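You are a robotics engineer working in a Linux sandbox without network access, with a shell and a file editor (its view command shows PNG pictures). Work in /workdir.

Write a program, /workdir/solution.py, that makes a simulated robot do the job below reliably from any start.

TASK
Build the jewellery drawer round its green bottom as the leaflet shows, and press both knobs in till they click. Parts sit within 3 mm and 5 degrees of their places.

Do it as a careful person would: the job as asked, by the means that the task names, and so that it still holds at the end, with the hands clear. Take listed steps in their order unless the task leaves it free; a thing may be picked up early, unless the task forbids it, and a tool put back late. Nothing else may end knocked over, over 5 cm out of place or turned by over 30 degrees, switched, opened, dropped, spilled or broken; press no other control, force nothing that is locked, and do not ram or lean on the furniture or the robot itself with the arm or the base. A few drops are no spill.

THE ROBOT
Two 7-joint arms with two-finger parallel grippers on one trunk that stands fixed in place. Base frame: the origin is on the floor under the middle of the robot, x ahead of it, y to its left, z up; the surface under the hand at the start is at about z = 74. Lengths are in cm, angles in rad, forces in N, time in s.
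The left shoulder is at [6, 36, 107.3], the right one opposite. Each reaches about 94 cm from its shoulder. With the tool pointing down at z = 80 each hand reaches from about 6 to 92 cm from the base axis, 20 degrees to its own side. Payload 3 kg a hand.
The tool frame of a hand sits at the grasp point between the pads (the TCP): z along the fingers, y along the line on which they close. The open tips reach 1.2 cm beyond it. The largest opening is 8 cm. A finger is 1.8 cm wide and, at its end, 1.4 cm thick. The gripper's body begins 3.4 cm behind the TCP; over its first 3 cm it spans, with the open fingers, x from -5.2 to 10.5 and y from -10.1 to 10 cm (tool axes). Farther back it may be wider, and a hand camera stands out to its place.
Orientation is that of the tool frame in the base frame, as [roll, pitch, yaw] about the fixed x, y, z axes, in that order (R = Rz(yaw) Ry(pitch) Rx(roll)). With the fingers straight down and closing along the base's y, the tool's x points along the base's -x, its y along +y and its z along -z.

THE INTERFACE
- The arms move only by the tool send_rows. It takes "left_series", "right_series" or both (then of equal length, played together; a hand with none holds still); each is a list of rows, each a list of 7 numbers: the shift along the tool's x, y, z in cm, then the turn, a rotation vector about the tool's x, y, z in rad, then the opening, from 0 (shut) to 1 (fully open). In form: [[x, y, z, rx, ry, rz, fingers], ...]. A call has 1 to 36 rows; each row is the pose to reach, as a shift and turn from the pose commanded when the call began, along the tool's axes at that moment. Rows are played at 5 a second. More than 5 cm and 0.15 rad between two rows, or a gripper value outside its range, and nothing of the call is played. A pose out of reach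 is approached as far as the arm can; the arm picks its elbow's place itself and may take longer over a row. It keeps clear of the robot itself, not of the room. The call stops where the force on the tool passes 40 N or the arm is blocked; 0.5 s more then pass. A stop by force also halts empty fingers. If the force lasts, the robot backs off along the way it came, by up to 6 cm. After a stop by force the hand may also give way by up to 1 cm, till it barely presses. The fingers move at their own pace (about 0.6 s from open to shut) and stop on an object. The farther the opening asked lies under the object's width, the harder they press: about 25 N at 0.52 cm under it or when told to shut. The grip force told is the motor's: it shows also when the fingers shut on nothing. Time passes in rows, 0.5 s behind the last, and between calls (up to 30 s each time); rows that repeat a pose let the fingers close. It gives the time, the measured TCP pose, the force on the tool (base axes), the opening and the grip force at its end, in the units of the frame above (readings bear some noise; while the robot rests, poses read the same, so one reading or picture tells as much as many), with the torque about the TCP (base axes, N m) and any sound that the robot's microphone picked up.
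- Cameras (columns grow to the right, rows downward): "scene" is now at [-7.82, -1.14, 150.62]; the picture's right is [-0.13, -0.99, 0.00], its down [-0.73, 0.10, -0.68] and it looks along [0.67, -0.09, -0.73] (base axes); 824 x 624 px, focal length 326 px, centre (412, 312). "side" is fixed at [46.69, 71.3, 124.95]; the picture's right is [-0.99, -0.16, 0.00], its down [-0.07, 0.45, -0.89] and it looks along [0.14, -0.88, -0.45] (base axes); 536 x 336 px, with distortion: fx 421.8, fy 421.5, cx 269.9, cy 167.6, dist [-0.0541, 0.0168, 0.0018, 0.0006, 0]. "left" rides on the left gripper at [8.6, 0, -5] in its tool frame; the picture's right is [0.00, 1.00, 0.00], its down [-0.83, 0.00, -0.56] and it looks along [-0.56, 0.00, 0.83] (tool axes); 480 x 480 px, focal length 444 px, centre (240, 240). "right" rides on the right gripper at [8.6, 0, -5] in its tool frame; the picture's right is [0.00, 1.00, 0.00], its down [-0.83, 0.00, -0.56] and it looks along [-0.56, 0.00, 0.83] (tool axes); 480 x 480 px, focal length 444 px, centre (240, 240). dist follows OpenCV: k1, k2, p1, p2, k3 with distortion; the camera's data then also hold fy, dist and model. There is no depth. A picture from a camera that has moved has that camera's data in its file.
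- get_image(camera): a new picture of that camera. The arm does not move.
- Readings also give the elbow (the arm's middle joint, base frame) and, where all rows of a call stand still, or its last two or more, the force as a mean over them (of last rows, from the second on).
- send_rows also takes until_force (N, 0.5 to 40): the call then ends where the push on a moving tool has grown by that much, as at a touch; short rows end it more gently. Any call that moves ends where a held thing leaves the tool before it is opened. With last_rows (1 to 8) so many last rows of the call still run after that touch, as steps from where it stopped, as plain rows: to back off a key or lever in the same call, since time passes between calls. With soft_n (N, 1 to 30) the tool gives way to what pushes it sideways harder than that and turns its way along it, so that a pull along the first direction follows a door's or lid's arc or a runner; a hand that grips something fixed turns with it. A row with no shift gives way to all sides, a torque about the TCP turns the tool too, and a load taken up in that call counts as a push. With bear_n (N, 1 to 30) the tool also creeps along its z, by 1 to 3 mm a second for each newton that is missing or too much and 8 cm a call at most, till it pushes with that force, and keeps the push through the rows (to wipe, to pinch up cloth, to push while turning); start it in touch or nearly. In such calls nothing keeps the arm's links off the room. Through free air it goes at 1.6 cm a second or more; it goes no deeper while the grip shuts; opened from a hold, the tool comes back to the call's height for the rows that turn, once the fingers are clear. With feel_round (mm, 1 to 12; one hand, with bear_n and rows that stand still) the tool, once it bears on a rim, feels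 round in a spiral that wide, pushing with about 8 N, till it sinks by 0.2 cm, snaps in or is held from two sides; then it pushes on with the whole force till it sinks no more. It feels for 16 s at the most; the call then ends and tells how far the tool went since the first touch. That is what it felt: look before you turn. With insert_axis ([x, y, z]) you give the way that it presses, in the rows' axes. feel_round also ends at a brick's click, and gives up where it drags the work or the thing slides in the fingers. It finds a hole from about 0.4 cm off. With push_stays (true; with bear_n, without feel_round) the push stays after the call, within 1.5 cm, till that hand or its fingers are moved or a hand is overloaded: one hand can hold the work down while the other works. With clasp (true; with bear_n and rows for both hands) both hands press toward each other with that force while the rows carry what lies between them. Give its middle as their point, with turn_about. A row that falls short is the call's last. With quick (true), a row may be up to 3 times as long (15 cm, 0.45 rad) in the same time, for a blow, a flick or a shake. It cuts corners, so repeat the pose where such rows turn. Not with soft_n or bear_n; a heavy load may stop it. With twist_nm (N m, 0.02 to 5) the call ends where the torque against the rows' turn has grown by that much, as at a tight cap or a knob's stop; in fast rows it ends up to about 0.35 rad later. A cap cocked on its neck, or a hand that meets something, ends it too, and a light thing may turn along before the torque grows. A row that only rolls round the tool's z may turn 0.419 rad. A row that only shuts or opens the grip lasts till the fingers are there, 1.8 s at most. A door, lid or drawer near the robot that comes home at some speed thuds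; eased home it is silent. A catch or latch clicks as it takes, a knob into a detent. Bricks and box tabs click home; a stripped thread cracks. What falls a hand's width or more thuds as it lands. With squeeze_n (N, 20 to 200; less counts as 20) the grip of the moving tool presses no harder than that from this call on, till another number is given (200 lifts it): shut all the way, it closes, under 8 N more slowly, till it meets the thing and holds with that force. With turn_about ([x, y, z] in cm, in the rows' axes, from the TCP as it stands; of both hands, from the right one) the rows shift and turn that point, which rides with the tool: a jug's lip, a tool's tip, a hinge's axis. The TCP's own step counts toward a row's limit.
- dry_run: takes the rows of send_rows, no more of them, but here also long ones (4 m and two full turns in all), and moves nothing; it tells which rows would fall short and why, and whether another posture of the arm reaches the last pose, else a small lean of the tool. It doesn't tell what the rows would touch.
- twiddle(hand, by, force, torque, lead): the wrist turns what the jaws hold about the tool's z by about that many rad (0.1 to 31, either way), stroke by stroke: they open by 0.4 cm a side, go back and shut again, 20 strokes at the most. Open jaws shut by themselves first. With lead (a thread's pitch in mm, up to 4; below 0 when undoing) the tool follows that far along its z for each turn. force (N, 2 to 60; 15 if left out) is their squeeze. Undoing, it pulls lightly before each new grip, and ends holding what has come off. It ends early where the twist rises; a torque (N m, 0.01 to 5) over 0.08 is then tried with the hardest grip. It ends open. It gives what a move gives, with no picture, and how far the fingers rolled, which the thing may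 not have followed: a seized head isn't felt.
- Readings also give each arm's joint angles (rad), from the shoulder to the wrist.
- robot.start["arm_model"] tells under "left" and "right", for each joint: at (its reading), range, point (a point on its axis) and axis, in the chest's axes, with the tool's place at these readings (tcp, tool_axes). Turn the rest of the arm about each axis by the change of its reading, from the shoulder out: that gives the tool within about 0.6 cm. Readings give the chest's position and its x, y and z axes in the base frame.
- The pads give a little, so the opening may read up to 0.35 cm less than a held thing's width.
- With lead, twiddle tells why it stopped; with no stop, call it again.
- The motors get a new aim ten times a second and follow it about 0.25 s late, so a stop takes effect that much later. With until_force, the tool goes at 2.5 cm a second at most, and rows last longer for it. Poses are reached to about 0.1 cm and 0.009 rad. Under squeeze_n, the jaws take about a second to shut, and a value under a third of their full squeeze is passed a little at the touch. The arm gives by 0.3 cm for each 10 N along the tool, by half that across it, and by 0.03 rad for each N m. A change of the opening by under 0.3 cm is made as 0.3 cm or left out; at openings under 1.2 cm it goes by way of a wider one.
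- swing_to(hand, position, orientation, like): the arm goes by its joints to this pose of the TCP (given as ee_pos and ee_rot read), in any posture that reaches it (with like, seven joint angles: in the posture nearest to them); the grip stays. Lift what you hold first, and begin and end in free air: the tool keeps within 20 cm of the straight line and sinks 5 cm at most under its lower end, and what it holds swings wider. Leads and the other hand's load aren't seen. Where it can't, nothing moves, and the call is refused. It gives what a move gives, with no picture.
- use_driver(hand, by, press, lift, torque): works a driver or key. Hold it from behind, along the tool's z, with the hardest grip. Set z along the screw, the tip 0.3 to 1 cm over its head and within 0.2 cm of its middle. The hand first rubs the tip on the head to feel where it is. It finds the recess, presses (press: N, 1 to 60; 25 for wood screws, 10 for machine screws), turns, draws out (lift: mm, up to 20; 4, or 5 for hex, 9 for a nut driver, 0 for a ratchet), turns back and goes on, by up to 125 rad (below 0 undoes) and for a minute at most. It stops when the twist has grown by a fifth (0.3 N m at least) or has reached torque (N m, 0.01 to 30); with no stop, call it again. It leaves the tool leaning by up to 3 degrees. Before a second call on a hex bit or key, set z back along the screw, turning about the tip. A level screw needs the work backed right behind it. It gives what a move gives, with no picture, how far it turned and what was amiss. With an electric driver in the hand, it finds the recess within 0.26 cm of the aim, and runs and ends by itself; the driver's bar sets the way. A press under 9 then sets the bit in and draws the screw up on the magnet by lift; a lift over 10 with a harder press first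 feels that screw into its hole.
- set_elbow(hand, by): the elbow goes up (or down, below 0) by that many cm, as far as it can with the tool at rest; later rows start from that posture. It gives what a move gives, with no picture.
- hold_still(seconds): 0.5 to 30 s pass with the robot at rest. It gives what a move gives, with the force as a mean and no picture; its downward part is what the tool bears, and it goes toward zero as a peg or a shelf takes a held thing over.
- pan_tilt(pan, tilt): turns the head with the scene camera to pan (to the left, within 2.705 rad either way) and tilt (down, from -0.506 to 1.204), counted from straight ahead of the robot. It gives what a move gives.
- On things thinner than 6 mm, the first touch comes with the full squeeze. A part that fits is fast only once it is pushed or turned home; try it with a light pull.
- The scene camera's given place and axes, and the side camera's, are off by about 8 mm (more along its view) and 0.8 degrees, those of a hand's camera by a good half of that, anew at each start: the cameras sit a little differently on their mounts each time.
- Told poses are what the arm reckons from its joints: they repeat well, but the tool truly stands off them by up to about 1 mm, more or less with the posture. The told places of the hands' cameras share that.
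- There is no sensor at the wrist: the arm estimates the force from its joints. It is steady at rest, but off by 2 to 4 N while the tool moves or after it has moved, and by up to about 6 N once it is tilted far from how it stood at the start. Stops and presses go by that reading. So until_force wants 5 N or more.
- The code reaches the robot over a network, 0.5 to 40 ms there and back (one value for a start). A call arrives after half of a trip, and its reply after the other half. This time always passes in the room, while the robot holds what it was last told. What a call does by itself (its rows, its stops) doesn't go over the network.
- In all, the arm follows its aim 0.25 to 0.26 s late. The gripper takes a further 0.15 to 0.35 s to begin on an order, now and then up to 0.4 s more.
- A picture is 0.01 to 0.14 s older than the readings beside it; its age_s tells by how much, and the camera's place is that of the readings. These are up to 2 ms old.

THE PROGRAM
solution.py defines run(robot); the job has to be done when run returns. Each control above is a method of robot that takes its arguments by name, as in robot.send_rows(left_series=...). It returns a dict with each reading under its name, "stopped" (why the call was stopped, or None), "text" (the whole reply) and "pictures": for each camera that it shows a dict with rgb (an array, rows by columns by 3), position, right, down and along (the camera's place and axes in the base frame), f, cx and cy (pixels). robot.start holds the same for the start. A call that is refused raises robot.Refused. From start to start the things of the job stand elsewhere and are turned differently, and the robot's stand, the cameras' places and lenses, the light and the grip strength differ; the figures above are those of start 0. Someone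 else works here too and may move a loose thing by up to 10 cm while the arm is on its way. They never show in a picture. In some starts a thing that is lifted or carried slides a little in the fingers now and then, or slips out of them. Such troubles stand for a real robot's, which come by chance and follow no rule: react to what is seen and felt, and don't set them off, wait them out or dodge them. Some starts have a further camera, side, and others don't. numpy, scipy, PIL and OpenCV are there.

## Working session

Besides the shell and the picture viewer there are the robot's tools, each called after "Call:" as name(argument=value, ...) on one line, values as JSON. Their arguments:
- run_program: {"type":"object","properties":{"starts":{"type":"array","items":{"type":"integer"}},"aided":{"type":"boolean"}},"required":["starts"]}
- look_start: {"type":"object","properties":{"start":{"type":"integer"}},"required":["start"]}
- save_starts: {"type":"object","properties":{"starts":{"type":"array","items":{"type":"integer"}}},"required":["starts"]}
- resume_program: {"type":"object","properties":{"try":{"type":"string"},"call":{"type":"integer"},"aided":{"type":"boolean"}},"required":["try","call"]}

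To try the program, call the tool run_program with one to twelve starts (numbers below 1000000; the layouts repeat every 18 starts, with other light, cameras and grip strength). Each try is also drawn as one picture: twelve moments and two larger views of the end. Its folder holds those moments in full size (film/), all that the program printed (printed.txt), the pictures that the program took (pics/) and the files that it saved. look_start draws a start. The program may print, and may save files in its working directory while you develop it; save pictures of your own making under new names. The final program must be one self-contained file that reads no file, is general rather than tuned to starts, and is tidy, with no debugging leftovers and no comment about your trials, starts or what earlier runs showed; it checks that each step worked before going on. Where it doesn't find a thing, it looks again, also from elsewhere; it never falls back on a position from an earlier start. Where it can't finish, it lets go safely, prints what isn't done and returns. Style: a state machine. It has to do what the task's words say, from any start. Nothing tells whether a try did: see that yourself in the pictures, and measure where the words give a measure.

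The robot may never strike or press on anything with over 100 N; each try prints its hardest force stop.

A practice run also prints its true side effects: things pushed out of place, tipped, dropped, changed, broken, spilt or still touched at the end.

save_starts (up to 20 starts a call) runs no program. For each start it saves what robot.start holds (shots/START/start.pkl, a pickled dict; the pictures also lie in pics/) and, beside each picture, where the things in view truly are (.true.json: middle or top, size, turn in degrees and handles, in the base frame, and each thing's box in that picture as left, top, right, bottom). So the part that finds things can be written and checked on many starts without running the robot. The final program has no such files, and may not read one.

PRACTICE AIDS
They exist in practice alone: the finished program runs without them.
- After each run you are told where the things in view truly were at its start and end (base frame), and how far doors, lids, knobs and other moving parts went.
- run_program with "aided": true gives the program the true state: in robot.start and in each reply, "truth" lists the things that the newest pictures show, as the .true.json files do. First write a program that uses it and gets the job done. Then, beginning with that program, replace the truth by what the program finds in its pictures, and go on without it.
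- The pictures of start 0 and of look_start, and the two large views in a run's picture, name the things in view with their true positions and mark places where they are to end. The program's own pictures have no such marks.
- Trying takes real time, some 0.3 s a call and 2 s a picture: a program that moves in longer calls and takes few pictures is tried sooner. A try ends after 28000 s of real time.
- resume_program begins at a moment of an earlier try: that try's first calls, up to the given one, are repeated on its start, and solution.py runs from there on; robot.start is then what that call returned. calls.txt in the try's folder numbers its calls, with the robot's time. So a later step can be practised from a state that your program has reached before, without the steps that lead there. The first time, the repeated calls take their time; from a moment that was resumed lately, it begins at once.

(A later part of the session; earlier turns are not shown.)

Call:
run_program(starts=[116,117,118,119,120,121,122,123,124,125,126,127], aided=false)

```text
start 116: the program ran to its end; ended at 608 s after 408 calls; force stops 0; side effects: none; picture: runs/036_start116/film.png
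truly, at the start (base frame, cm): lined drawer bottom middle [72.0, -1.2, 74.2], turned -114.0 degrees; drawer face middle [59.3, -3.3, 76.5], turned -90.0 degrees; drawer end middle [51.2, -2.0, 76.8], turned -90.0 degrees; drawer side middle [73.3, 19.5, 76.8], turned -90.0 degrees; short divider middle [73.3, 28.0, 75.6], turned -90.0 degrees; drawer side middle [73.3, 15.0, 76.8], turned -90.0 degrees; short divider middle [73.3, 23.8, 75.6], turned -90.0 degrees; long divider middle [60.8, 22.5, 75.6], turned -90.0 degrees; ring roll middle [70.0, -17.5, 75.4], turned -127.0 degrees; ring roll middle [77.3, -19.9, 75.4], turned 154.0 degrees; ring roll middle [76.4, -31.9, 75.4], turned 62.0 degrees; watch pillow middle [86.8, -33.5, 75.8], turned -129.0 degrees; small cover middle [54.3, -24.1, 74.5], turned -133.0 degrees; drawer pull middle [57.3, 14.8, 76.1], turned -53.0 degrees; small cover middle [55.4, -33.7, 74.5], turned 87.0 degrees; drawer pull middle [49.9, 11.6, 76.1], turned -129.0 degrees
truly, at the end (base frame, cm): lined drawer bottom middle [66.8, -1.3, 74.2], turned -93.0 degrees; drawer face middle [60.1, -0.9, 76.5], turned -94.0 degrees; drawer end middle [51.2, -2.0, 76.8], turned -90.0 degrees; drawer side middle [72.6, 20.4, 75.8], turned 90.0 degrees; short divider middle [73.3, 28.0, 75.6], turned -90.0 degrees; drawer side middle [73.3, 15.0, 76.8], turned -90.0 degrees; short divider middle [73.3, 23.8, 75.6], turned -90.0 degrees; long divider middle [60.8, 22.5, 75.6], turned -90.0 degrees; ring roll middle [70.0, -17.5, 75.4], turned -127.0 degrees; ring roll middle [77.3, -19.9, 75.4], turned 154.0 degrees; ring roll middle [76.4, -31.9, 75.4], turned 62.0 degrees; watch pillow middle [86.8, -33.5, 75.8], turned -129.0 degrees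; small cover middle [54.3, -24.1, 74.5], turned -133.0 degrees; drawer pull middle [57.3, 14.8, 76.1], turned -53.0 degrees; small cover middle [55.4, -33.7, 74.5], turned 87.0 degrees; drawer pull middle [49.9, 11.6, 76.1], turned -129.0 degrees
approach: the left side has slipped out of the fingers
found the left side at [72.6 20.4 75.7]
draw_out: the hands find no way to move the left side
draw_out: the hands find no way to move the left side
draw_out: the hands find no way to move the left side
draw_out: the hands find no way to move the left side
draw_out: the hands find no way to move the left side
draw_out: the hands find no way to move the left side
draw_out: the hands find no way to move the left side
draw_out: the hands find no way to move the left side
draw_out: the hands find no way to move the left side
Not done: left side, right side, end, long divider, left divider, right divider, back roll, middle roll, front roll, pillow, front cover, back cover, front knob, back knob, left pull, right pull

start 117: the program ran to its end; ended at 1181 s after 919 calls; force stops 0; side effects: none; picture: runs/036_start117/film.png
truly, at the start (base frame, cm): lined drawer bottom middle [55.0, -12.6, 74.2], turned -97.0 degrees; drawer face middle [42.6, -8.4, 76.5], turned -87.0 degrees; drawer end middle [36.2, -12.0, 76.8], turned -90.0 degrees; drawer side middle [58.3, 9.5, 76.8], turned -90.0 degrees; short divider middle [58.3, 18.0, 75.6], turned -90.0 degrees; drawer side middle [58.3, 5.0, 76.8], turned -90.0 degrees; short divider middle [58.3, 13.8, 75.6], turned -90.0 degrees; long divider middle [45.8, 12.5, 75.6], turned -90.0 degrees; ring roll middle [41.1, -48.9, 75.4], turned 80.0 degrees; ring roll middle [41.1, -27.6, 75.4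], turned -56.0 degrees; ring roll middle [57.3, -34.2, 75.4], turned -145.0 degrees; watch pillow middle [73.1, -37.2, 75.8], turned 163.0 degrees; small cover middle [34.9, -36.3, 74.5], turned 83.0 degrees; drawer pull middle [52.2, 23.2, 76.1], turned -111.0 degrees; small cover middle [43.5, -40.4, 74.5], turned -91.0 degrees; drawer pull middle [36.8, 11.0, 76.1], turned -125.0 degrees
truly, at the end (base frame, cm): lined drawer bottom middle [56.0, -12.1, 74.2], turned -101.0 degrees; drawer face middle [49.4, -10.9, 76.5], turned -101.0 degrees; drawer end middle [62.4, -13.2, 76.5], turned -101.0 degrees; drawer side middle [58.5, -2.6, 76.5], turned -100.0 degrees; short divider middle [55.5, -15.2, 75.7], turned -100.0 degrees; drawer side middle [55.0, -21.9, 76.5], turned -101.0 degrees; short divider middle [56.7, -8.9, 75.7], turned -100.0 degrees; long divider middle [56.1, -12.1, 75.7], turned -100.0 degrees; ring roll middle [52.3, -4.9, 75.9], turned 79.0 degrees; ring roll middle [56.1, -5.6, 75.9], turned -100.0 degrees; ring roll middle [54.2, -5.2, 75.9], turned -101.0 degrees; watch pillow middle [51.9, -17.9, 76.3], turned -101.0 degrees; small cover middle [59.1, -12.6, 76.9], turned 80.0 degrees; drawer pull middle [47.0, -16.4, 76.9], turned -101.0 degrees; small cover middle [53.0, -11.5, 76.9], turned -100.0 degrees; drawer pull middle [49.1, -5.0, 76.9], turned -100.0 degrees
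the short divider has moved 0.74 cm in the fingers
pick: the pillow is not where it was
found the pillow at [ 80.3 -33.4  75.8]
the pillow has moved 0.31 cm in the fingers
approach: the knob has slipped out of the fingers
found the knob at [ 53.9 -25.5  74.7]
the knob is caught 0.57 cm over its seat
the knob is caught 0.62 cm over its seat
The drawer is built and both knobs have clicked.

start 118: the program ran to its end; ended at 1034 s after 810 calls; force stops 0; side effects: none; picture: runs/036_start118/film.png
truly, at the start (base frame, cm): lined drawer bottom middle [71.6, 6.3, 74.2], turned 88.0 degrees; drawer face middle [50.5, -1.4, 76.5], turned -94.0 degrees; drawer end middle [46.2, 3.0, 76.8], turned -90.0 degrees; drawer side middle [68.3, 24.5, 76.8], turned -90.0 degrees; short divider middle [68.3, 33.0, 75.6], turned -90.0 degrees; drawer side middle [68.3, 20.0, 76.8], turned -90.0 degrees; short divider middle [68.3, 28.8, 75.6], turned -90.0 degrees; long divider middle [55.8, 27.5, 75.6], turned -90.0 degrees; ring roll middle [54.6, -23.3, 75.4], turned 128.0 degrees; ring roll middle [75.3, -10.6, 75.4], turned -167.0 degrees; ring roll middle [86.0, -19.6, 75.4], turned -88.0 degrees; watch pillow middle [71.7, -25.2, 75.8], turned 160.0 degrees; small cover middle [60.7, -14.8, 74.5], turned 117.0 degrees; drawer pull middle [48.0, 22.8, 76.1], turned -5.0 degrees; small cover middle [45.9, -30.3, 74.5], turned 7.0 degrees; drawer pull middle [44.9, 31.8, 76.1], turned 135.0 degrees
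truly, at the end (base frame, cm): lined drawer bottom middle [64.8, 2.2, 74.2], turned 92.0 degrees; drawer face middle [58.1, 2.0, 76.5], turned -88.0 degrees; drawer end middle [71.2, 2.5, 76.5], turned -88.0 degrees; drawer side middle [65.2, 12.1, 76.5], turned -88.0 degrees; short divider middle [64.9, -0.9, 75.7], turned -88.0 degrees; drawer side middle [65.8, -7.5, 76.5], turned -88.0 degrees; short divider middle [64.8, 5.5, 75.7], turned -88.0 degrees; long divider middle [64.8, 2.3, 75.7], turned -88.0 degrees; ring roll middle [61.5, 8.6, 75.9], turned 92.0 degrees; ring roll middle [63.4, 8.6, 75.9], turned -88.0 degrees; ring roll middle [59.6, 8.5, 75.9], turned -88.0 degrees; watch pillow middle [61.8, -4.3, 76.3], turned 92.0 degrees; small cover middle [61.6, 2.1, 76.9], turned 92.0 degrees; drawer pull middle [56.5, 7.8, 76.9], turned -88.0 degrees; small cover middle [68.0, 2.4, 76.9], turned 92.0 degrees; drawer pull middle [56.9, -3.8, 76.9], turned -88.0 degrees
the end has moved 1.24 cm in the fingers
approach: the end has to be gripped anew
the pillow has moved 0.68 cm in the fingers
the cover has moved 0.46 cm in the fingers
The drawer is built and both knobs have clicked.

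start 119: the program ran to its end; ended at 1047 s after 789 calls; force stops 0; side effects: none; picture: runs/036_start119/film.png
truly, at the start (base frame, cm): lined drawer bottom middle [67.9, -2.1, 74.2], turned -95.0 degrees; drawer face middle [53.8, -2.0, 76.5], turned 100.0 degrees; drawer end middle [46.2, -2.0, 76.8], turned -90.0 degrees; drawer side middle [68.3, 19.5, 76.8], turned -90.0 degrees; short divider middle [68.3, 28.0, 75.6], turned -90.0 degrees; drawer side middle [68.3, 15.0, 76.8], turned -90.0 degrees; short divider middle [68.3, 23.8, 75.6], turned -90.0 degrees; long divider middle [55.8, 22.5, 75.6], turned -90.0 degrees; ring roll middle [64.7, -16.9, 75.4], turned -24.0 degrees; ring roll middle [78.4, -27.9, 75.4], turned -12.0 degrees; ring roll middle [45.4, -31.7, 75.4], turned -142.0 degrees; watch pillow middle [76.2, -35.4, 75.8], turned 152.0 degrees; small cover middle [48.0, -19.5, 74.5], turned -152.0 degrees; drawer pull middle [45.8, 21.4, 76.1], turned -170.0 degrees; small cover middle [53.7, -29.1, 74.5], turned -112.0 degrees; drawer pull middle [50.1, 30.5, 76.1], turned 46.0 degrees
truly, at the end (base frame, cm): lined drawer bottom middle [66.0, -1.0, 74.2], turned -92.0 degrees; drawer face middle [59.4, -0.8, 76.5], turned -92.0 degrees; drawer end middle [72.5, -1.2, 76.5], turned -92.0 degrees; drawer side middle [67.2, 8.8, 76.5], turned -92.0 degrees; short divider middle [66.0, -4.2, 75.7], turned -92.0 degrees; drawer side middle [66.5, -10.9, 76.5], turned -92.0 degrees; short divider middle [66.3, 2.2, 75.7], turned -92.0 degrees; long divider middle [66.1, -1.0, 75.7], turned -92.0 degrees; ring roll middle [65.1, 5.5, 75.9], turned -92.0 degrees; ring roll middle [63.3, 5.5, 75.9],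 turned 88.0 degrees; ring roll middle [61.4, 5.6, 75.9], turned -92.0 degrees; watch pillow middle [62.7, -7.4, 76.3], turned 88.0 degrees; small cover middle [63.0, -0.9, 76.9], turned -92.0 degrees; drawer pull middle [58.2, 5.1, 76.9], turned -92.0 degrees; small cover middle [69.2, -1.1, 76.9], turned -92.0 degrees; drawer pull middle [57.8, -6.5, 76.9], turned -92.0 degrees
the knob is caught 0.54 cm over its seat
The drawer is built and both knobs have clicked.

start 120: the program ran to its end; ended at 1079 s after 845 calls; force stops 0; side effects: none; picture: runs/036_start120/film.png
truly, at the start (base frame, cm): lined drawer bottom middle [69.1, 6.2, 74.2], turned -89.0 degrees; drawer face middle [52.0, 0.4, 76.5], turned -86.0 degrees; drawer end middle [46.2, 3.0, 76.8], turned -90.0 degrees; drawer side middle [68.3, 24.5, 76.8], turned -90.0 degrees; short divider middle [68.3, 33.0, 75.6], turned -90.0 degrees; drawer side middle [68.3, 20.0, 76.8], turned -90.0 degrees; short divider middle [68.3, 28.8, 75.6], turned -90.0 degrees; long divider middle [55.8, 27.5, 75.6], turned -90.0 degrees; ring roll middle [52.5, -14.2, 75.4], turned -5.0 degrees; ring roll middle [44.0, -22.8, 75.4], turned 121.0 degrees; ring roll middle [70.4, -11.4, 75.4], turned -103.0 degrees; watch pillow middle [44.6, -13.8, 75.8], turned -175.0 degrees; small cover middle [52.9, -22.6, 74.5], turned 23.0 degrees; drawer pull middle [41.5, 32.8, 76.1], turned -19.0 degrees; small cover middle [53.4, -34.1, 74.5], turned 141.0 degrees; drawer pull middle [56.2, 13.6, 76.1], turned -30.0 degrees
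truly, at the end (base frame, cm): lined drawer bottom middle [64.2, 2.8, 74.2], turned -89.0 degrees; drawer face middle [57.5, 2.7, 76.5], turned -89.0 degrees; drawer end middle [70.6, 3.0, 76.5], turned -89.0 degrees; drawer side middle [64.8, 12.6, 76.5], turned -89.0 degrees; short divider middle [64.3, -0.4, 75.7], turned -89.0 degrees; drawer side middle [65.0, -7.0, 76.5], turned -89.0 degrees; short divider middle [64.2, 6.1, 75.7], turned -89.0 degrees; long divider middle [64.2, 2.9, 75.7], turned -89.0 degrees; ring roll middle [61.0, 9.2, 75.9], turned 91.0 degrees; ring roll middle [59.1, 9.2, 75.9], turned 91.0 degrees; ring roll middle [62.9, 9.3, 75.9], turned -89.0 degrees; watch pillow middle [61.2, -3.7, 76.3], turned 91.0 degrees; small cover middle [61.0, 2.8, 76.9], turned 91.0 degrees; drawer pull middle [56.2, -3.1, 76.9], turned -89.0 degrees; small cover middle [67.3, 3.0, 76.9], turned 91.0 degrees; drawer pull middle [56.0, 8.5, 76.9], turned -89.0 degrees
The drawer is built and both knobs have clicked.

start 121: the program ran to its end; ended at 1228 s after 988 calls; force stops 0; side effects: none; picture: runs/036_start121/film.png
truly, at the start (base frame, cm): lined drawer bottom middle [62.7, -15.2, 74.2], turned -96.0 degrees; drawer face middle [48.4, -11.7, 76.5], turned -106.0 degrees; drawer end middle [41.2, -7.0, 76.8], turned -90.0 degrees; drawer side middle [63.3, 14.5, 76.8], turned -90.0 degrees; short divider middle [63.3, 23.0, 75.6], turned -90.0 degrees; drawer side middle [63.3, 10.0, 76.8], turned -90.0 degrees; short divider middle [63.3, 18.8, 75.6], turned -90.0 degrees; long divider middle [50.8, 17.5, 75.6], turned -90.0 degrees; ring roll middle [63.9, -41.8, 75.4], turned -167.0 degrees; ring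 roll middle [74.5, -36.8, 75.4], turned 141.0 degrees; ring roll middle [64.2, -34.3, 75.4], turned -174.0 degrees; watch pillow middle [49.7, -38.8, 75.8], turned -16.0 degrees; small cover middle [39.0, -30.4, 74.5], turned 114.0 degrees; drawer pull middle [45.2, 11.9, 76.1], turned -124.0 degrees; small cover middle [39.4, -40.6, 74.5], turned -73.0 degrees; drawer pull middle [67.5, 3.4, 76.1], turned -124.0 degrees
truly, at the end (base frame, cm): lined drawer bottom middle [58.7, -10.2, 74.2], turned -96.0 degrees; drawer face middle [52.1, -9.5, 76.5], turned -96.0 degrees; drawer end middle [65.2, -10.9, 76.5], turned -96.0 degrees; drawer side middle [60.5, -0.6, 76.5], turned -96.0 degrees; short divider middle [58.5, -13.4, 75.7], turned -96.0 degrees; drawer side middle [58.4, -20.1, 76.5], turned -96.0 degrees; short divider middle [59.2, -7.1, 75.7], turned -96.0 degrees; long divider middle [58.8, -10.2, 75.7], turned -96.0 degrees; ring roll middle [56.4, -3.5, 75.9], turned -96.0 degrees; ring roll middle [54.5, -3.3, 75.9], turned 84.0 degrees; ring roll middle [58.2, -3.7, 75.9], turned -96.0 degrees; watch pillow middle [54.9, -16.3, 76.3], turned -97.0 degrees; small cover middle [55.7, -9.9, 76.9], turned 84.0 degrees; drawer pull middle [50.1, -15.1, 76.9], turned -96.0 degrees; small cover middle [61.8, -10.6, 76.9], turned -96.0 degrees; drawer pull middle [51.3, -3.6, 76.9], turned -96.0 degrees
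approach: the left side has slipped out of the fingers
found the left side at [62.6 14.5 76.8]
the left side has moved 0.35 cm in the fingers
approach: the roll has slipped out of the fingers
found the roll at [ 64.2 -34.3  75.3]
pick: the roll is not where it was
found the roll at [ 63.2 -25.8  75.4]
approach: the roll has slipped out of the fingers
found the roll at [ 61.8 -32.1  75.4]
the cover has moved 0.28 cm in the fingers
the knob is caught 0.40 cm over its seat
the knob is caught 0.51 cm over its seat
the knob is caught 0.51 cm over its seat
the knob is caught 0.53 cm over its seat
the knob is caught 0.54 cm over its seat
the knob is caught 0.58 cm over its seat
The drawer is built and both knobs have clicked.

start 122: the program ran to its end; ended at 1065 s after 832 calls; force stops 0; side effects: none; picture: runs/036_start122/film.png
truly, at the start (base frame, cm): lined drawer bottom middle [64.6, -4.6, 74.2], turned -94.0 degrees; drawer face middle [50.9, -1.9, 76.5], turned -93.0 degrees; drawer end middle [41.2, -2.0, 76.8], turned -90.0 degrees; drawer side middle [63.3, 19.5, 76.8], turned -90.0 degrees; short divider middle [63.3, 28.0, 75.6], turned -90.0 degrees; drawer side middle [63.3, 15.0, 76.8], turned -90.0 degrees; short divider middle [63.3, 23.8, 75.6], turned -90.0 degrees; long divider middle [50.8, 22.5, 75.6], turned -90.0 degrees; ring roll middle [62.9, -26.6, 75.4], turned -91.0 degrees; ring roll middle [83.0, -31.8, 75.4], turned -73.0 degrees; ring roll middle [64.0, -33.9, 75.4], turned -176.0 degrees; watch pillow middle [43.7, -24.8, 75.8], turned -1.0 degrees; small cover middle [53.6, -19.9, 74.5], turned -96.0 degrees; drawer pull middle [45.7, 26.9, 76.1], turned -47.0 degrees; small cover middle [42.8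, -35.1, 74.5], turned 70.0 degrees; drawer pull middle [45.1, 13.4, 76.1], turned 88.0 degrees
truly, at the end (base frame, cm): lined drawer bottom middle [60.9, -4.9, 74.2], turned -91.0 degrees; drawer face middle [54.2, -4.7, 76.5], turned -91.0 degrees; drawer end middle [67.4, -5.0, 76.5], turned -91.0 degrees; drawer side middle [61.9, 4.9, 76.5], turned -91.0 degrees; short divider middle [60.9, -8.1, 75.7], turned -92.0 degrees; drawer side middle [61.4, -14.7, 76.5], turned -92.0 degrees; short divider middle [61.1, -1.7, 75.7], turned -91.0 degrees; long divider middle [61.0, -4.9, 75.7], turned -91.0 degrees; ring roll middle [59.9, 1.6, 75.9], turned -91.0 degrees; ring roll middle [56.1, 1.7, 75.9], turned -91.0 degrees; ring roll middle [58.1, 1.7, 75.9], turned -92.0 degrees; watch pillow middle [57.7, -11.2, 76.3], turned -92.0 degrees; small cover middle [57.8, -4.8, 76.9], turned 88.0 degrees; drawer pull middle [52.7, -10.5, 76.9], turned -91.0 degrees; small cover middle [64.0, -5.0, 76.9], turned 89.0 degrees; drawer pull middle [53.0, 1.1, 76.9], turned -91.0 degrees
pick: the pillow is not in the fingers, which have shut to 0.0 cm
found the pillow at [ 45.7 -16.1  75.8]
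The drawer is built and both knobs have clicked.

start 123: the program ran to its end; ended at 1124 s after 854 calls; force stops 0; side effects: none; picture: runs/036_start123/film.png
truly, at the start (base frame, cm): lined drawer bottom middle [65.8, -10.1, 74.2], turned -91.0 degrees; drawer face middle [53.9, -13.3, 76.5], turned -79.0 degrees; drawer end middle [46.2, -12.0, 76.8], turned -90.0 degrees; drawer side middle [68.3, 9.5, 76.8], turned -90.0 degrees; short divider middle [68.3, 18.0, 75.6], turned -90.0 degrees; drawer side middle [68.3, 5.0, 76.8], turned -90.0 degrees; short divider middle [68.3, 13.8, 75.6], turned -90.0 degrees; long divider middle [55.8, 12.5, 75.6], turned -90.0 degrees; ring roll middle [40.9, -16.7, 75.4], turned 94.0 degrees; ring roll middle [67.5, -27.6, 75.4], turned 133.0 degrees; ring roll middle [90.3, -44.8, 75.4], turned 151.0 degrees; watch pillow middle [80.6, -41.1, 75.8], turned 32.0 degrees; small cover middle [44.7, -30.6, 74.5], turned -19.0 degrees; drawer pull middle [50.6, 1.0, 76.1], turned 156.0 degrees; small cover middle [48.5, -41.1, 74.5], turned -63.0 degrees; drawer pull middle [45.7, -24.0, 76.1], turned 109.0 degrees
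truly, at the end (base frame, cm): lined drawer bottom middle [65.5, -10.5, 74.2], turned -91.0 degrees; drawer face middle [58.8, -10.5, 76.5], turned -91.0 degrees; drawer end middle [72.0, -10.5, 76.5], turned -91.0 degrees; drawer side middle [66.4, -0.7, 76.5], turned -90.0 degrees; short divider middle [65.6, -13.7, 75.7], turned -90.0 degrees; drawer side middle [66.1, -20.3, 76.5], turned -91.0 degrees; short divider middle [65.7, -7.3, 75.7], turned -90.0 degrees; long divider middle [65.6, -10.5, 75.7], turned -91.0 degrees; ring roll middle [62.6, -4.0, 75.9], turned 89.0 degrees; ring roll middle [64.4, -4.1, 75.9], turned 89.0 degrees; ring roll middle [60.7, -4.0, 75.9], turned 89.0 degrees; watch pillow middle [62.3, -16.9, 76.3], turned -91.0 degrees; small cover middle [62.4, -10.4, 76.9], turned -90.0 degrees; drawer pull middle [57.5, -4.6, 76.9], turned -91.0 degrees; small cover middle [68.7, -10.4, 76.9], turned -91.0 degrees; drawer pull middle [57.3, -16.2, 76.9], turned -91.0 degrees
the knob is caught 0.38 cm over its seat
The drawer is built and both knobs have clicked.

start 124: the program ran to its end; ended at 1199 s after 942 calls; force stops 1, the hardest at 40 N; side effects: none; picture: runs/036_start124/film.png
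truly, at the start (base frame, cm): lined drawer bottom middle [60.1, -10.1, 74.2], turned -89.0 degrees; drawer face middle [50.9, -9.0, 76.5], turned -87.0 degrees; drawer end middle [41.2, -7.0, 76.8], turned -90.0 degrees; drawer side middle [63.3, 14.5, 76.8], turned -90.0 degrees; short divider middle [63.3, 23.0, 75.6], turned -90.0 degrees; drawer side middle [63.3, 10.0, 76.8], turned -90.0 degrees; short divider middle [63.3, 18.8, 75.6], turned -90.0 degrees; long divider middle [50.8, 17.5, 75.6], turned -90.0 degrees; ring roll middle [53.4, -24.8, 75.4], turned 147.0 degrees; ring roll middle [45.4, -17.8, 75.4], turned 103.0 degrees; ring roll middle [73.3, -39.8, 75.4], turned 124.0 degrees; watch pillow middle [66.3, -28.4, 75.8], turned -146.0 degrees; small cover middle [40.7, -39.2, 74.5], turned 108.0 degrees; drawer pull middle [41.7, 12.4, 76.1], turned 159.0 degrees; small cover middle [44.0, -26.9, 74.5], turned -18.0 degrees; drawer pull middle [68.3, 3.7, 76.1], turned 146.0 degrees
truly, at the end (base frame, cm): lined drawer bottom middle [61.9, -11.0, 74.2], turned -88.0 degrees; drawer face middle [55.3, -11.2, 76.5], turned -88.0 degrees; drawer end middle [68.4, -10.9, 76.5], turned -88.0 degrees; drawer side middle [62.4, -1.2, 76.5], turned -88.0 degrees; short divider middle [62.1, -14.2, 75.7], turned -89.0 degrees; drawer side middle [63.0, -20.8, 76.5], turned -89.0 degrees; short divider middle [61.9, -7.8, 75.7], turned -89.0 degrees; long divider middle [62.0, -11.0, 75.7], turned -88.0 degrees; ring roll middle [56.8, -4.7, 75.9], turned 92.0 degrees; ring roll middle [60.5, -4.6, 75.9], turned 92.0 degrees; ring roll middle [58.7, -4.7, 75.9], turned 91.0 degrees; watch pillow middle [59.0, -17.5, 76.3], turned -89.0 degrees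; small cover middle [65.2, -11.0, 76.9], turned 92.0 degrees; drawer pull middle [54.1, -17.0, 76.9], turned -88.0 degrees; small cover middle [58.8, -11.1, 76.9], turned -88.0 degrees; drawer pull middle [53.7, -5.4, 76.9], turned -88.0 degrees
slide_bottom: the bottom is not where it was
found the bottom at [ 66.5 -11.6  74.3]
the end has moved 0.24 cm in the fingers
approach: the end has to be gripped anew
the long divider stands high
the roll has moved 0.35 cm in the fingers
the roll has moved 0.26 cm in the fingers
the pillow has moved 0.43 cm in the fingers
the knob is caught 0.60 cm over its seat
the knob is caught 0.61 cm over its seat
the pull has moved 0.30 cm in the fingers
The drawer is built and both knobs have clicked.

start 125: the program ran to its end; ended at 1034 s after 821 calls; force stops 0; side effects: none; picture: runs/036_start125/film.png
truly, at the start (base frame, cm): lined drawer bottom middle [68.2, 4.7, 74.2], turned 101.0 degrees; drawer face middle [52.2, 2.2, 76.5], turned -94.0 degrees; drawer end middle [46.2, 3.0, 76.8], turned -90.0 degrees; drawer side middle [68.3, 24.5, 76.8], turned -90.0 degrees; short divider middle [68.3, 33.0, 75.6], turned -90.0 degrees; drawer side middle [68.3, 20.0, 76.8], turned -90.0 degrees; short divider middle [68.3, 28.8, 75.6], turned -90.0 degrees; long divider middle [55.8, 27.5, 75.6], turned -90.0 degrees; ring roll middle [72.9, -32.3, 75.4], turned 14.0 degrees; ring roll middle [81.1, -26.9, 75.4], turned -72.0 degrees; ring roll middle [72.1, -14.7, 75.4], turned -155.0 degrees; watch pillow middle [70.0, -24.8, 75.8], turned -154.0 degrees; small cover middle [60.2, -15.6, 74.5], turned 28.0 degrees; drawer pull middle [46.7, 36.3, 76.1], turned 141.0 degrees; small cover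 middle [48.7, -15.7, 74.5], turned 73.0 degrees; drawer pull middle [43.2, 1.5, 76.1], turned -91.0 degrees
truly, at the end (base frame, cm): lined drawer bottom middle [65.5, 3.4, 74.2], turned 101.0 degrees; drawer face middle [58.9, 2.1, 76.5], turned -79.0 degrees; drawer end middle [71.9, 4.8, 76.5], turned -79.0 degrees; drawer side middle [64.3, 13.2, 76.5], turned -78.0 degrees; short divider middle [66.3, 0.4, 75.7], turned -78.0 degrees; drawer side middle [68.2, -6.0, 76.5], turned -79.0 degrees; short divider middle [65.0, 6.7, 75.7], turned -78.0 degrees; long divider middle [65.6, 3.5, 75.7], turned -79.0 degrees; ring roll middle [59.5, 8.8, 75.9], turned 102.0 degrees; ring roll middle [61.3, 9.1, 75.9], turned -79.0 degrees; ring roll middle [63.1, 9.5, 75.9], turned -79.0 degrees; watch pillow middle [63.8, -3.5, 76.3], turned -79.0 degrees; small cover middle [62.5, 2.9, 76.9], turned 102.0 degrees; drawer pull middle [58.8, -3.8, 76.9], turned -79.0 degrees; small cover middle [68.6, 4.2, 76.9], turned 102.0 degrees; drawer pull middle [56.4, 7.5, 76.9], turned -79.0 degrees
the short divider is caught 1.19 cm over its seat
the knob is caught 0.40 cm over its seat
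The drawer is built and both knobs have clicked.

start 126: the program ran to its end; ended at 1332 s after 1023 calls; force stops 1, the hardest at 40 N; side effects: none; picture: runs/036_start126/film.png
truly, at the start (base frame, cm): lined drawer bottom middle [72.3, -22.3, 74.2], turned -21.0 degrees; drawer face middle [56.3, -11.4, 76.5], turned -96.0 degrees; drawer end middle [51.2, -12.0, 76.8], turned -90.0 degrees; drawer side middle [73.3, 9.5, 76.8], turned -90.0 degrees; short divider middle [73.3, 18.0, 75.6], turned -90.0 degrees; drawer side middle [73.3, 5.0, 76.8], turned -90.0 degrees; short divider middle [73.3, 13.8, 75.6], turned -90.0 degrees; long divider middle [60.8, 12.5, 75.6], turned -90.0 degrees; ring roll middle [49.5, -43.6, 75.4], turned 165.0 degrees; ring roll middle [57.0, -47.5, 75.4], turned -169.0 degrees; ring roll middle [73.6, -40.5, 75.4], turned -83.0 degrees; watch pillow middle [93.5, -38.8, 75.8], turned 7.0 degrees; small cover middle [52.1, -29.5, 74.5], turned -135.0 degrees; drawer pull middle [46.8, -4.2, 76.1], turned -120.0 degrees; small cover middle [57.3, -41.0, 74.5], turned -90.0 degrees; drawer pull middle [49.6, 3.9, 76.1], turned 64.0 degrees
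truly, at the end (base frame, cm): lined drawer bottom middle [65.5, -11.4, 74.2], turned -89.0 degrees; drawer face middle [58.8, -11.5, 76.5], turned -89.0 degrees; drawer end middle [72.0, -11.3, 76.5], turned -89.0 degrees; drawer side middle [66.1, -1.5, 76.5], turned -89.0 degrees; short divider middle [65.6, -14.6, 75.7], turned -89.0 degrees; drawer side middle [66.5, -21.2, 76.5], turned -89.0 degrees; short divider middle [65.6, -8.2, 75.7], turned -89.0 degrees; long divider middle [65.6, -11.4, 75.7], turned -89.0 degrees; ring roll middle [62.4, -5.0, 75.9], turned -89.0 degrees; ring roll middle [60.5, -5.1, 75.9], turned -89.0 degrees; ring roll middle [64.2, -5.0, 75.9], turned -89.0 degrees; watch pillow middle [62.5, -17.9, 76.3], turned 91.0 degrees; small cover middle [62.4, -11.4, 76.9], turned -89.0 degrees; drawer pull middle [57.3, -5.7, 76.9], turned -89.0 degrees; small cover middle [68.7, -11.3, 76.9], turned -89.0 degrees; drawer pull middle [57.6, -17.3, 76.9], turned -89.0 degrees
slide_bottom: the bottom is not where it was
found the bottom at [ 72.5 -22.5  74.3]
pick: the roll is not in the fingers, which have shut to 0.0 cm
found the roll at [ 50.2 -46.2  75.4]
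approach: the knob has slipped out of the fingers
found the knob at [ 64.  -43.9  74.6]
The drawer is built and both knobs have clicked.

start 127: the program ran to its end; ended at 1045 s after 816 calls; force stops 0; side effects: none; picture: runs/036_start127/film.png
truly, at the start (base frame, cm): lined drawer bottom middle [66.5, 5.4, 74.2], turned -92.0 degrees; drawer face middle [56.8, 4.8, 76.5], turned -91.0 degrees; drawer end middle [46.2, 8.0, 76.8], turned -90.0 degrees; drawer side middle [68.3, 29.5, 76.8], turned -90.0 degrees; short divider middle [68.3, 38.0, 75.6], turned -90.0 degrees; drawer side middle [68.3, 25.0, 76.8], turned -90.0 degrees; short divider middle [68.3, 33.8, 75.6], turned -90.0 degrees; long divider middle [55.8, 32.5, 75.6], turned -90.0 degrees; ring roll middle [45.0, -23.2, 75.4], turned -21.0 degrees; ring roll middle [75.1, -28.3, 75.4], turned -154.0 degrees; ring roll middle [48.9, -28.4, 75.4], turned 4.0 degrees; watch pillow middle [71.4, -21.5, 75.8], turned -86.0 degrees; small cover middle [49.6, -15.4, 74.5], turned 0.0 degrees; drawer pull middle [43.8, 39.8, 76.1], turned 144.0 degrees; small cover middle [69.7, -11.6, 74.5], turned -70.0 degrees; drawer pull middle [63.4, 19.2, 76.1], turned -154.0 degrees
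truly, at the end (base frame, cm): lined drawer bottom middle [64.4, 2.5, 74.2], turned -91.0 degrees; drawer face middle [57.8, 2.6, 76.5], turned -91.0 degrees; drawer end middle [70.9, 2.3, 76.5], turned -91.0 degrees; drawer side middle [65.4, 12.3, 76.5], turned -91.0 degrees; short divider middle [64.5, -0.8, 75.7], turned -91.0 degrees; drawer side middle [65.1, -7.3, 76.5], turned -91.0 degrees; short divider middle [64.6, 5.6, 75.7], turned -91.0 degrees; long divider middle [64.6, 2.4, 75.7], turned -91.0 degrees; ring roll middle [63.3, 8.9, 75.9], turned -91.0 degrees; ring roll middle [61.5, 8.9, 75.9], turned -91.0 degrees; ring roll middle [59.7, 9.0, 75.9], turned 89.0 degrees; watch pillow middle [61.2, -3.9, 76.3], turned -91.0 degrees; small cover middle [61.5, 2.6, 76.9], turned -91.0 degrees; drawer pull middle [56.3, -3.2, 76.9], turned -91.0 degrees; small cover middle [67.6, 2.3, 76.9], turned 89.0 degrees; drawer pull middle [56.5, 8.4, 76.9], turned -91.0 degrees
the knob is caught 0.74 cm over its seat
The drawer is built and both knobs have clicked.
```

```bash
cd /workdir && md5sum solution.py && ls runs/036_start116 runs/036_start116/film | head -30 && ls runs/036_start116/pics | sed -n '60,110p' | grep png | tr '\n' ' '; grep -n "left the tool" runs/036_start116/calls.txt | head -3 | cut -c1-200
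```

```text
d2e064f39edd5e970130f19ab91db0d0  solution.py
runs/036_start116:
calls.txt
film
film.png
pics
printed.txt
solution.py

runs/036_start116/film:
00_0s.png
01_23s.png
02_50s.png
03_101s.png
04_131s.png
05_167s.png
06_209s.png
07_262s.png
08_335s.png
09_420s.png
10_517s.png
11_608s.png
086_right.png 089_right.png 103_left.png 114_left.png 119_left.png 121_left.png 125_left.png 127_left.png 131_left.png 137_left.png 139_left.png 147_left.png 149_left.png 156_left.png 159_left.png 162_left.png 164_left.png 169_left.png 177_left.png 179_left.png 182_left.png 187_left.png 189_left.png 191_left.png 196_left.png 198_left.png 
```

View /workdir/runs/036_start116/film.png

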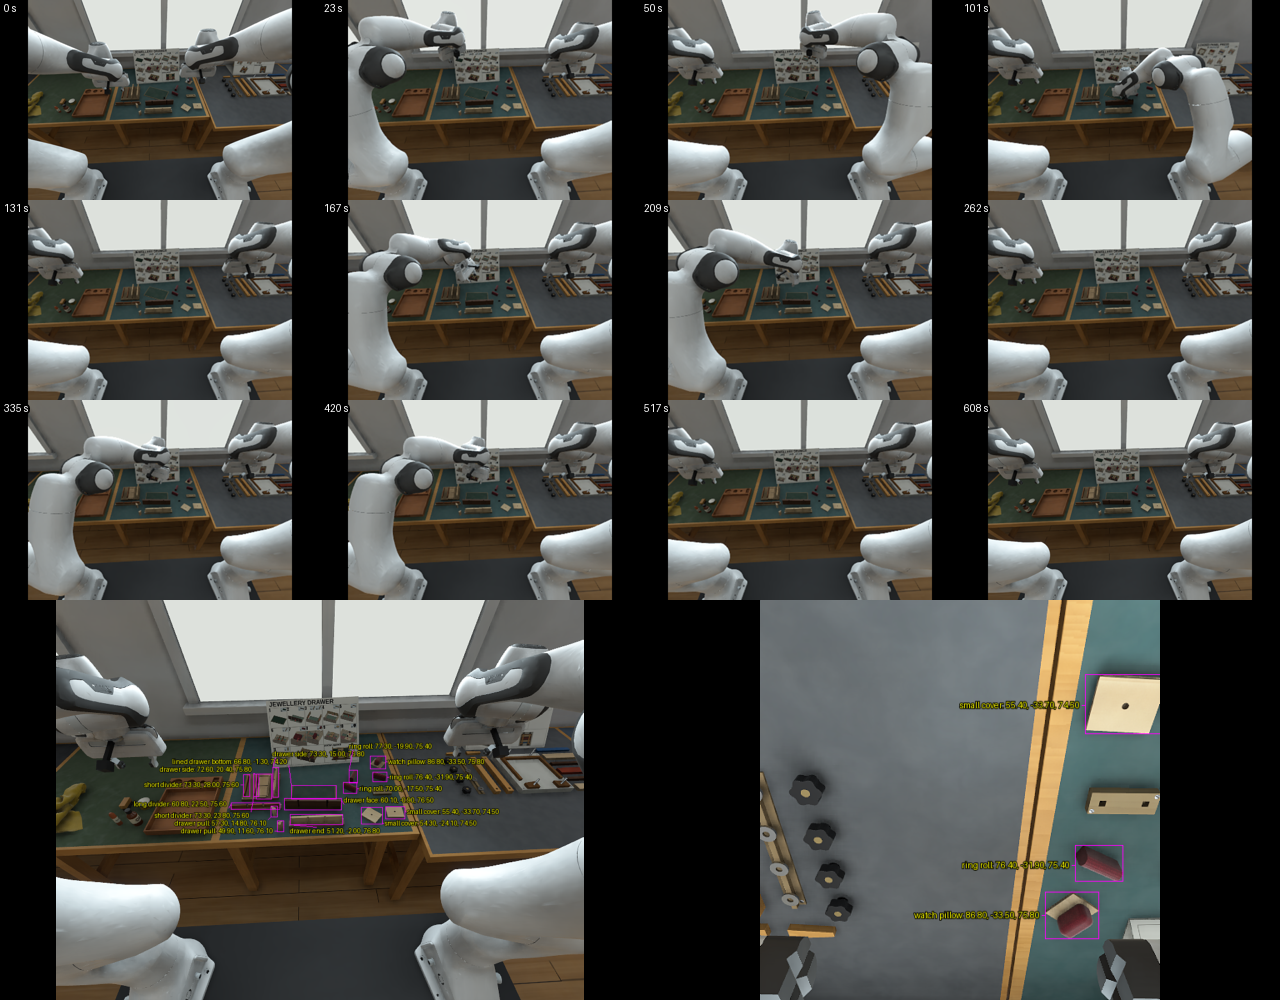

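```bash
cd /workdir && export OMP_NUM_THREADS=1 OPENBLAS_NUM_THREADS=1 && sed -n 150,200p runs/036_start116/calls.txt | cut -c1-110 | grep -n -i "image\|left the" | head -20; python3 - <<'E'
import cv2,numpy as np
ims=[cv2.imread(f'/workdir/runs/036_start116/pics/{n}_left.png') for n in (187,189,191)]
cv2.imwrite('/workdir/tmp/a.png',np.hstack(ims))
E
sed -n 236,405p dev/p1_shapes.py | grep -v '^$' | sed -n 1,150p
```

```text
3:152 226.0 s get_image
5:154 228.1 s get_image
7:156 232.7 s get_image
12:161 235.1 s get_image
14:163 237.2 s get_image
16:165 241.0 s get_image
20:169 249.1 s get_image
22:171 252.9 s get_image
28:177 266.9 s get_image
30:179 268.6 s get_image
32:181 270.1 s get_image
34:183 272.2 s get_image
36:185 273.8 s get_image
38:187 275.5 s get_image
40:189 279.2 s get_image
42:191 282.1 s get_image
44:193 286.3 s get_image
46:195 290.0 s get_image
49:198 294.6 s get_image
51:200 296.4 s get_image
    def section(side, half, thick, depth):
        return [(x, side * (gap / 2 + y)) for x in (-half, half) for y in (0, thick)], depth
    return [loft(*[section(side, *size) for size in sizes]) for side in (-1, 1)
            for sizes in ([(tip, 1.4, 1.15), (0.9, 1.4, 0.85), (0.9, 1.4, -0.6)],
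                          [(0.9, 1.4, -0.55), (1.05, 2.5, -2.2), (1.05, 2.6, -3.4)])]
def wire(solids, spacing):
    """Points along all lines between the corners of each solid."""
    lines = [np.linspace(a, b, 2 + int(norm(b - a) / spacing))
             for solid in solids for a, b in itertools.combinations(solid.corners, 2)]
    points = np.vstack(lines)
    return points[np.unique(np.rint(points * 2 / spacing), axis=0, return_index=True)[1]]
PALM = [Hull([(s * x, y, -h) for s in (-1, 1) for x, h in ((1.85, 3.4), (2.3, 4.5), (2.3, 10.5))
              for y in (-10.2, 10.2)]),
        Hull([(x, y, -h) for x, h in ((9.4, 4.9), (10.6, 6.5), (7, 4.9), (2, 6), (2, 9), (9, 8.5))
              for y in (-1.4, 1.4)]),
        box((-5.2, -2), 1.6, (-8, -4.5))]
WRIST = [box(4.5, 4.5, (-14, -10)), box(6, 6, (-28, -14))]
@functools.lru_cache(maxsize=None)
def hand_points(gap):
    """Points all over the hand in the tool frame, and the room that each of them needs."""
    groups = [wire(make_fingers(gap, 0.9), 0.35), wire(PALM, 0.9), wire(WRIST, 2.5)]
    return np.vstack(groups), np.repeat([0.08, 0.35, 1.0], [len(group) for group in groups])
GROOVE = [box(0.34, (-0.1, 0.33), (0.3, 5.1))]
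SHAPES = {
    "bottom": make_bottom(),
    "face": make_face(),
    "left side": make_side(1),
    "right side": make_side(-1),
    "end": make_end(),
    "long divider": Shape([box(9.6, 0.3, (0, 2.5))],
                          [box((u - 0.34, u + 0.34), 1, (1.25, 3)) for u in (-3.2, 3.2)], "orange", 0.05),
    "short divider": Shape([box(0.3, 6.2, (0, 2.5))], [box(1, 0.34, (-1, 1.25))], "orange", 0.05),
    "roll": make_roll(),
    "pillow": make_pillow(),
    "cover": Shape([box(3.3, 2.75, (0.6, 1.0)), box(2.825, 2.725, (0, 0.7))], [turned((0.65, -1), (0.65, 2))]),
    "knob": Shape([turned((1.05, 0.76), (1.3, 0.98), (1.3, 1.87)), turned((1.05, 0.6), (1.05, 0.78)),
                   turned((0.35, 0), (0.55, 0.1), (0.55, 0.62))], colour="black"),
    "pull": make_pull(),
    "stand": Shape([box(4, 1.5, (0, 1.15))],
                   [box((x - 0.37, x + 0.37), 0.37, (0.3, 2)) for x in (-2.5, 2.5)], "tan"),
    "leaflet": make_leaflet(),
}
LIKE_TURNED = {"bottom": 2, "long divider": 2, "short divider": 2, "roll": 2, "pillow": 2, "cover": 2, "knob": 8}
GYRATION = 6.2  # the mean radius at which the bottom rubs on the mat
HOLES = [shift(x, 0, 0.55) for x in (-2.5, 2.5)]  # where a knob sits in the stand
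STANDING, RACKED = shift(z=TABLE), shift(z=TABLE + 0.3)
LYING = shift(z=TABLE + 0.65) @ spin(Y, np.pi / 2 + 0.025) @ shift(z=-1.425)
@dataclass(eq=False)
class Thing:
    """A steady thing rests flat at a known height.
    failures are the (arm, grip) pairs that did not work on it, stopovers the spots where it has been put down.
    """
    kind: str
    pose: np.ndarray
    shape: Shape = None
    steady: bool = True
    failures: list = field(default_factory=list)
    stopovers: list = field(default_factory=list)
    def __post_init__(self):
        self.shape, self.home = self.shape or SHAPES[self.kind], self.pose
    @property
    def middle(self):
        return carry(self.pose, self.shape.middle)
    @property
    def upright(self):
        return self.pose[2, 2] > 0.95
    @property
    def skin(self):
        return carry(self.pose, self.shape.skin)
    @property
    def corners(self):
        return carry(self.pose, self.shape.corners)
    def distance(self, points):
        return self.shape.distance(carry(inverse(self.pose), points))
    def overlap(self, other):
        """The share of this thing that lies inside another."""
        return np.mean(other.distance(carry(self.pose, self.shape.filling)) < 0)
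def room(points, scene, margins=0.0):
    """The least distance from points to the things of a scene, less each point's margin."""
    least = 4.0
    margins = np.broadcast_to(margins, len(points))
    for thing in scene:
        local = carry(inverse(thing.pose), points)
        near = (abs(local - thing.shape.middle) - thing.shape.size / 2).max(1) - margins < least
        if near.any():
            least = min(least, (thing.shape.distance(local[near]) - margins[near]).min())
    return least
def surface(points, scene):
    """The height of the table or of what stands on it, under each of the points."""
    heights = np.full(len(points), TABLE)
    for thing in scene:
        local = carry(inverse(thing.pose), points * [1, 1, 0])
        for solid in thing.shape.solids:
            enter, leave = solid.span(local, thing.pose[2, :3])
            heights = np.where(leave > enter, np.maximum(heights, leave), heights)
    return heights
def hand_room(tool, gap, scene):
    """How much room the hand has to spare at a pose; below zero it would touch something."""
    points, margins = hand_points(round(min(gap, 8), 1))
    points = carry(tool, points)
    return min(room(points, scene, margins), (points[:, 2] - margins).min() + 0.1 - TABLE)
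def on_table(shape, pose):
    """The pose lowered till the shape meets the table, with its centroid over the origin."""
    x, y, _ = carry(pose, shape.centroid)
    return shift(-x, -y, TABLE - carry(pose, shape.corners)[:, 2].min()) @ pose
def tipping(shape, stance, way=None):
    """How far a shape on the table can be tilted, toward one side or toward any, and still fall back."""
    corners = carry(stance, shape.corners) - carry(stance, shape.centroid)
    rim = ConvexHull(corners[corners[:, 2] < corners[:, 2].min() + 0.04, :2], qhull_options="QJ").equations
    share = 1 if way is None else np.maximum(rim[:, :2] @ way[:2], 1e-6)
    return np.arctan2((-rim[:, 2] / share).min(), -corners[:, 2].min())
@functools.lru_cache(maxsize=None)
def stances(kind):
    """The ways in which a kind of thing can come to rest on the table, the most upright first."""
    shape = SHAPES[kind]
    if kind in ("knob", "bottom"):
        return [LYING, on_table(shape, DOWN)] if kind == "knob" else [STANDING]
    found = [on_table(shape, STANDING)]
    for normal in sorted(Hull(shape.corners).normals, key=lambda normal: normal[2]):
        axis = np.cross(normal, -Z)
        stance = on_table(shape, spin(unit(axis) if norm(axis) > 1e-3 else X, np.arccos(np.clip(-normal[2], -1, 1))))
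        alike = [stance[2, :3] * [sign, sign, 1] for sign in (1, -1)[:LIKE_TURNED.get(kind, 1)]]
        top_heavy = normal[2] > 0.9 and shape.size[2] > shape.size.min()
        if (tipping(shape, stance) > 0.11 and not top_heavy
                and max(up @ other[2, :3] for up in alike for other in found) < 0.99):
            found.append(stance)
    return found
def settled(shape, pose, scene):
    """The pose that a shape takes when it is let down on the table and on what stands there."""
    points = wire(shape.solids, 0.6)
    for _ in range(2):
        centre = carry(pose, shape.centroid)
        levers = carry(pose, points) - centre
        above = centre[2] + levers[:, 2] - surface(centre + levers - 0.3 * unit(levers), scene)
        rise, slope_x, slope_y = linprog([1, 0, 0], -np.c_[np.ones(len(levers)), levers[:, :2]], above,
                                         bounds=[(None, None), (-0.5, 0.5), (-0.5, 0.5)]).x
        pose = nudged(pose, np.r_[0, 0, rise, np.arctan([slope_y, -slope_x]), 0], centre)
    return pose
```

View /workdir/tmp/a.png

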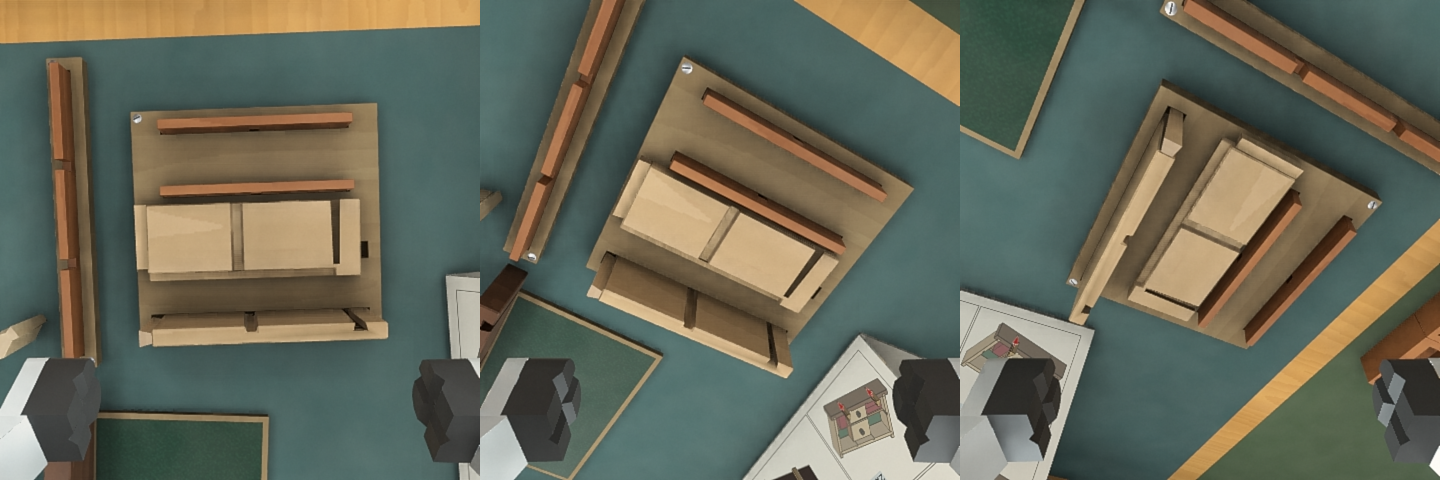

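```bash
cd /workdir && cat tmp/t9.py | cut -c1-260 | head -50; cat dev/off.py | cut -c1-200 | head -20
```

```text
exec(open('/workdir/tmp/mc.py').read().split("if 'mc' in")[0])
for s in map(int,sys.argv[1:]):
    J=first_job(s);t=time.time();L=sim(J)
    print(s,'%.0fs'%(time.time()-t),*L,flush=True)
import sys,pickle,glob,time,json
import numpy as np,cv2
sys.path.insert(0,'/workdir/dev')
from mont import mont
import layouts
src=''.join(open(f).read() for f in sorted(glob.glob('/workdir/dev/p[0-9]*.py')))
exec(compile(src,'all','exec'))
open('/workdir/tmp/all.py','w').write(src)
np.set_printoptions(precision=3,suppress=True,linewidth=160)
class FA:
    def __init__(s,n): s.name=n;s.correction=np.eye(4);s.mat=s.cast=np.log([87,116,117]).astype(np.float32)
def mkview(d,arm):
    t=d['tool']
    if isinstance(t,tuple): T=np.eye(4);T[:3,:3]=t[1];T[:3,3]=t[0];t=T
    arm.pose=t;arm.gap=d.get('gap',8);return View(d,arm)
def survey(s,cal=True):
    f=glob.glob(f'/workdir/runs/*_start{s}/survey.pkl')[0]
    arms={n:FA(n) for n in('left','right')}
    V=[mkview(d,arms[d['hand']]) for d in pickle.load(open(f,'rb'))]
    if cal:
```

```bash
cd /workdir && cat tmp/mc.py | cut -c1-240
```

```text
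exec(open('/workdir/tmp/t6.py').read().split("if __name__")[0]);exec(open('/workdir/dev/dbg.py').read().split('\n',1)[1])
def first_job(s):
    if s<37: return mkjob(s)
    R=Run('018_start%d'%s);J=job_at(R,46);J.travel=lambda *a:None;return J
_sim=sim
def sim(J):
    L=[]
    for k in range(4):
        n=J.rounds.total();L+=_sim(J)
        if not J.step or (L and L[-1].startswith(('TROUBLE','GAVE'))): break
    return L
if 'mc' in sys.argv[0]:
 rng=np.random.default_rng(int(sys.argv[1]))
 for it in range(int(sys.argv[2])):
    s=rng.choice([0,19,20,22,24,25,28,29,31,33,39,41,44,45]);J=first_job(s);b=J.bottom;p0=b.pose
    for k in range(200):
        a=rng.uniform(0,6.3);r=rng.uniform(4,10);b.pose=nudged(p0,np.r_[r*np.cos(a),r*np.sin(a),0,0,0,rng.uniform(-.25,.25)],p0[:3,3])
        if room(wire(b.shape.solids,.5)@b.pose[:3,:3].T+b.pose[:3,3],J.others(b))>0.05: break
    else: continue
    t=time.time();d=(b.pose-p0)[:2,3];L=sim(J)
    print(s,d.round(),'%.0fs'%(time.time()-t),*[l for l in L if '*' in l or len(l)>12 or 'GAVE' in l],'' if not J.step else 'FAILED',flush=True)
```

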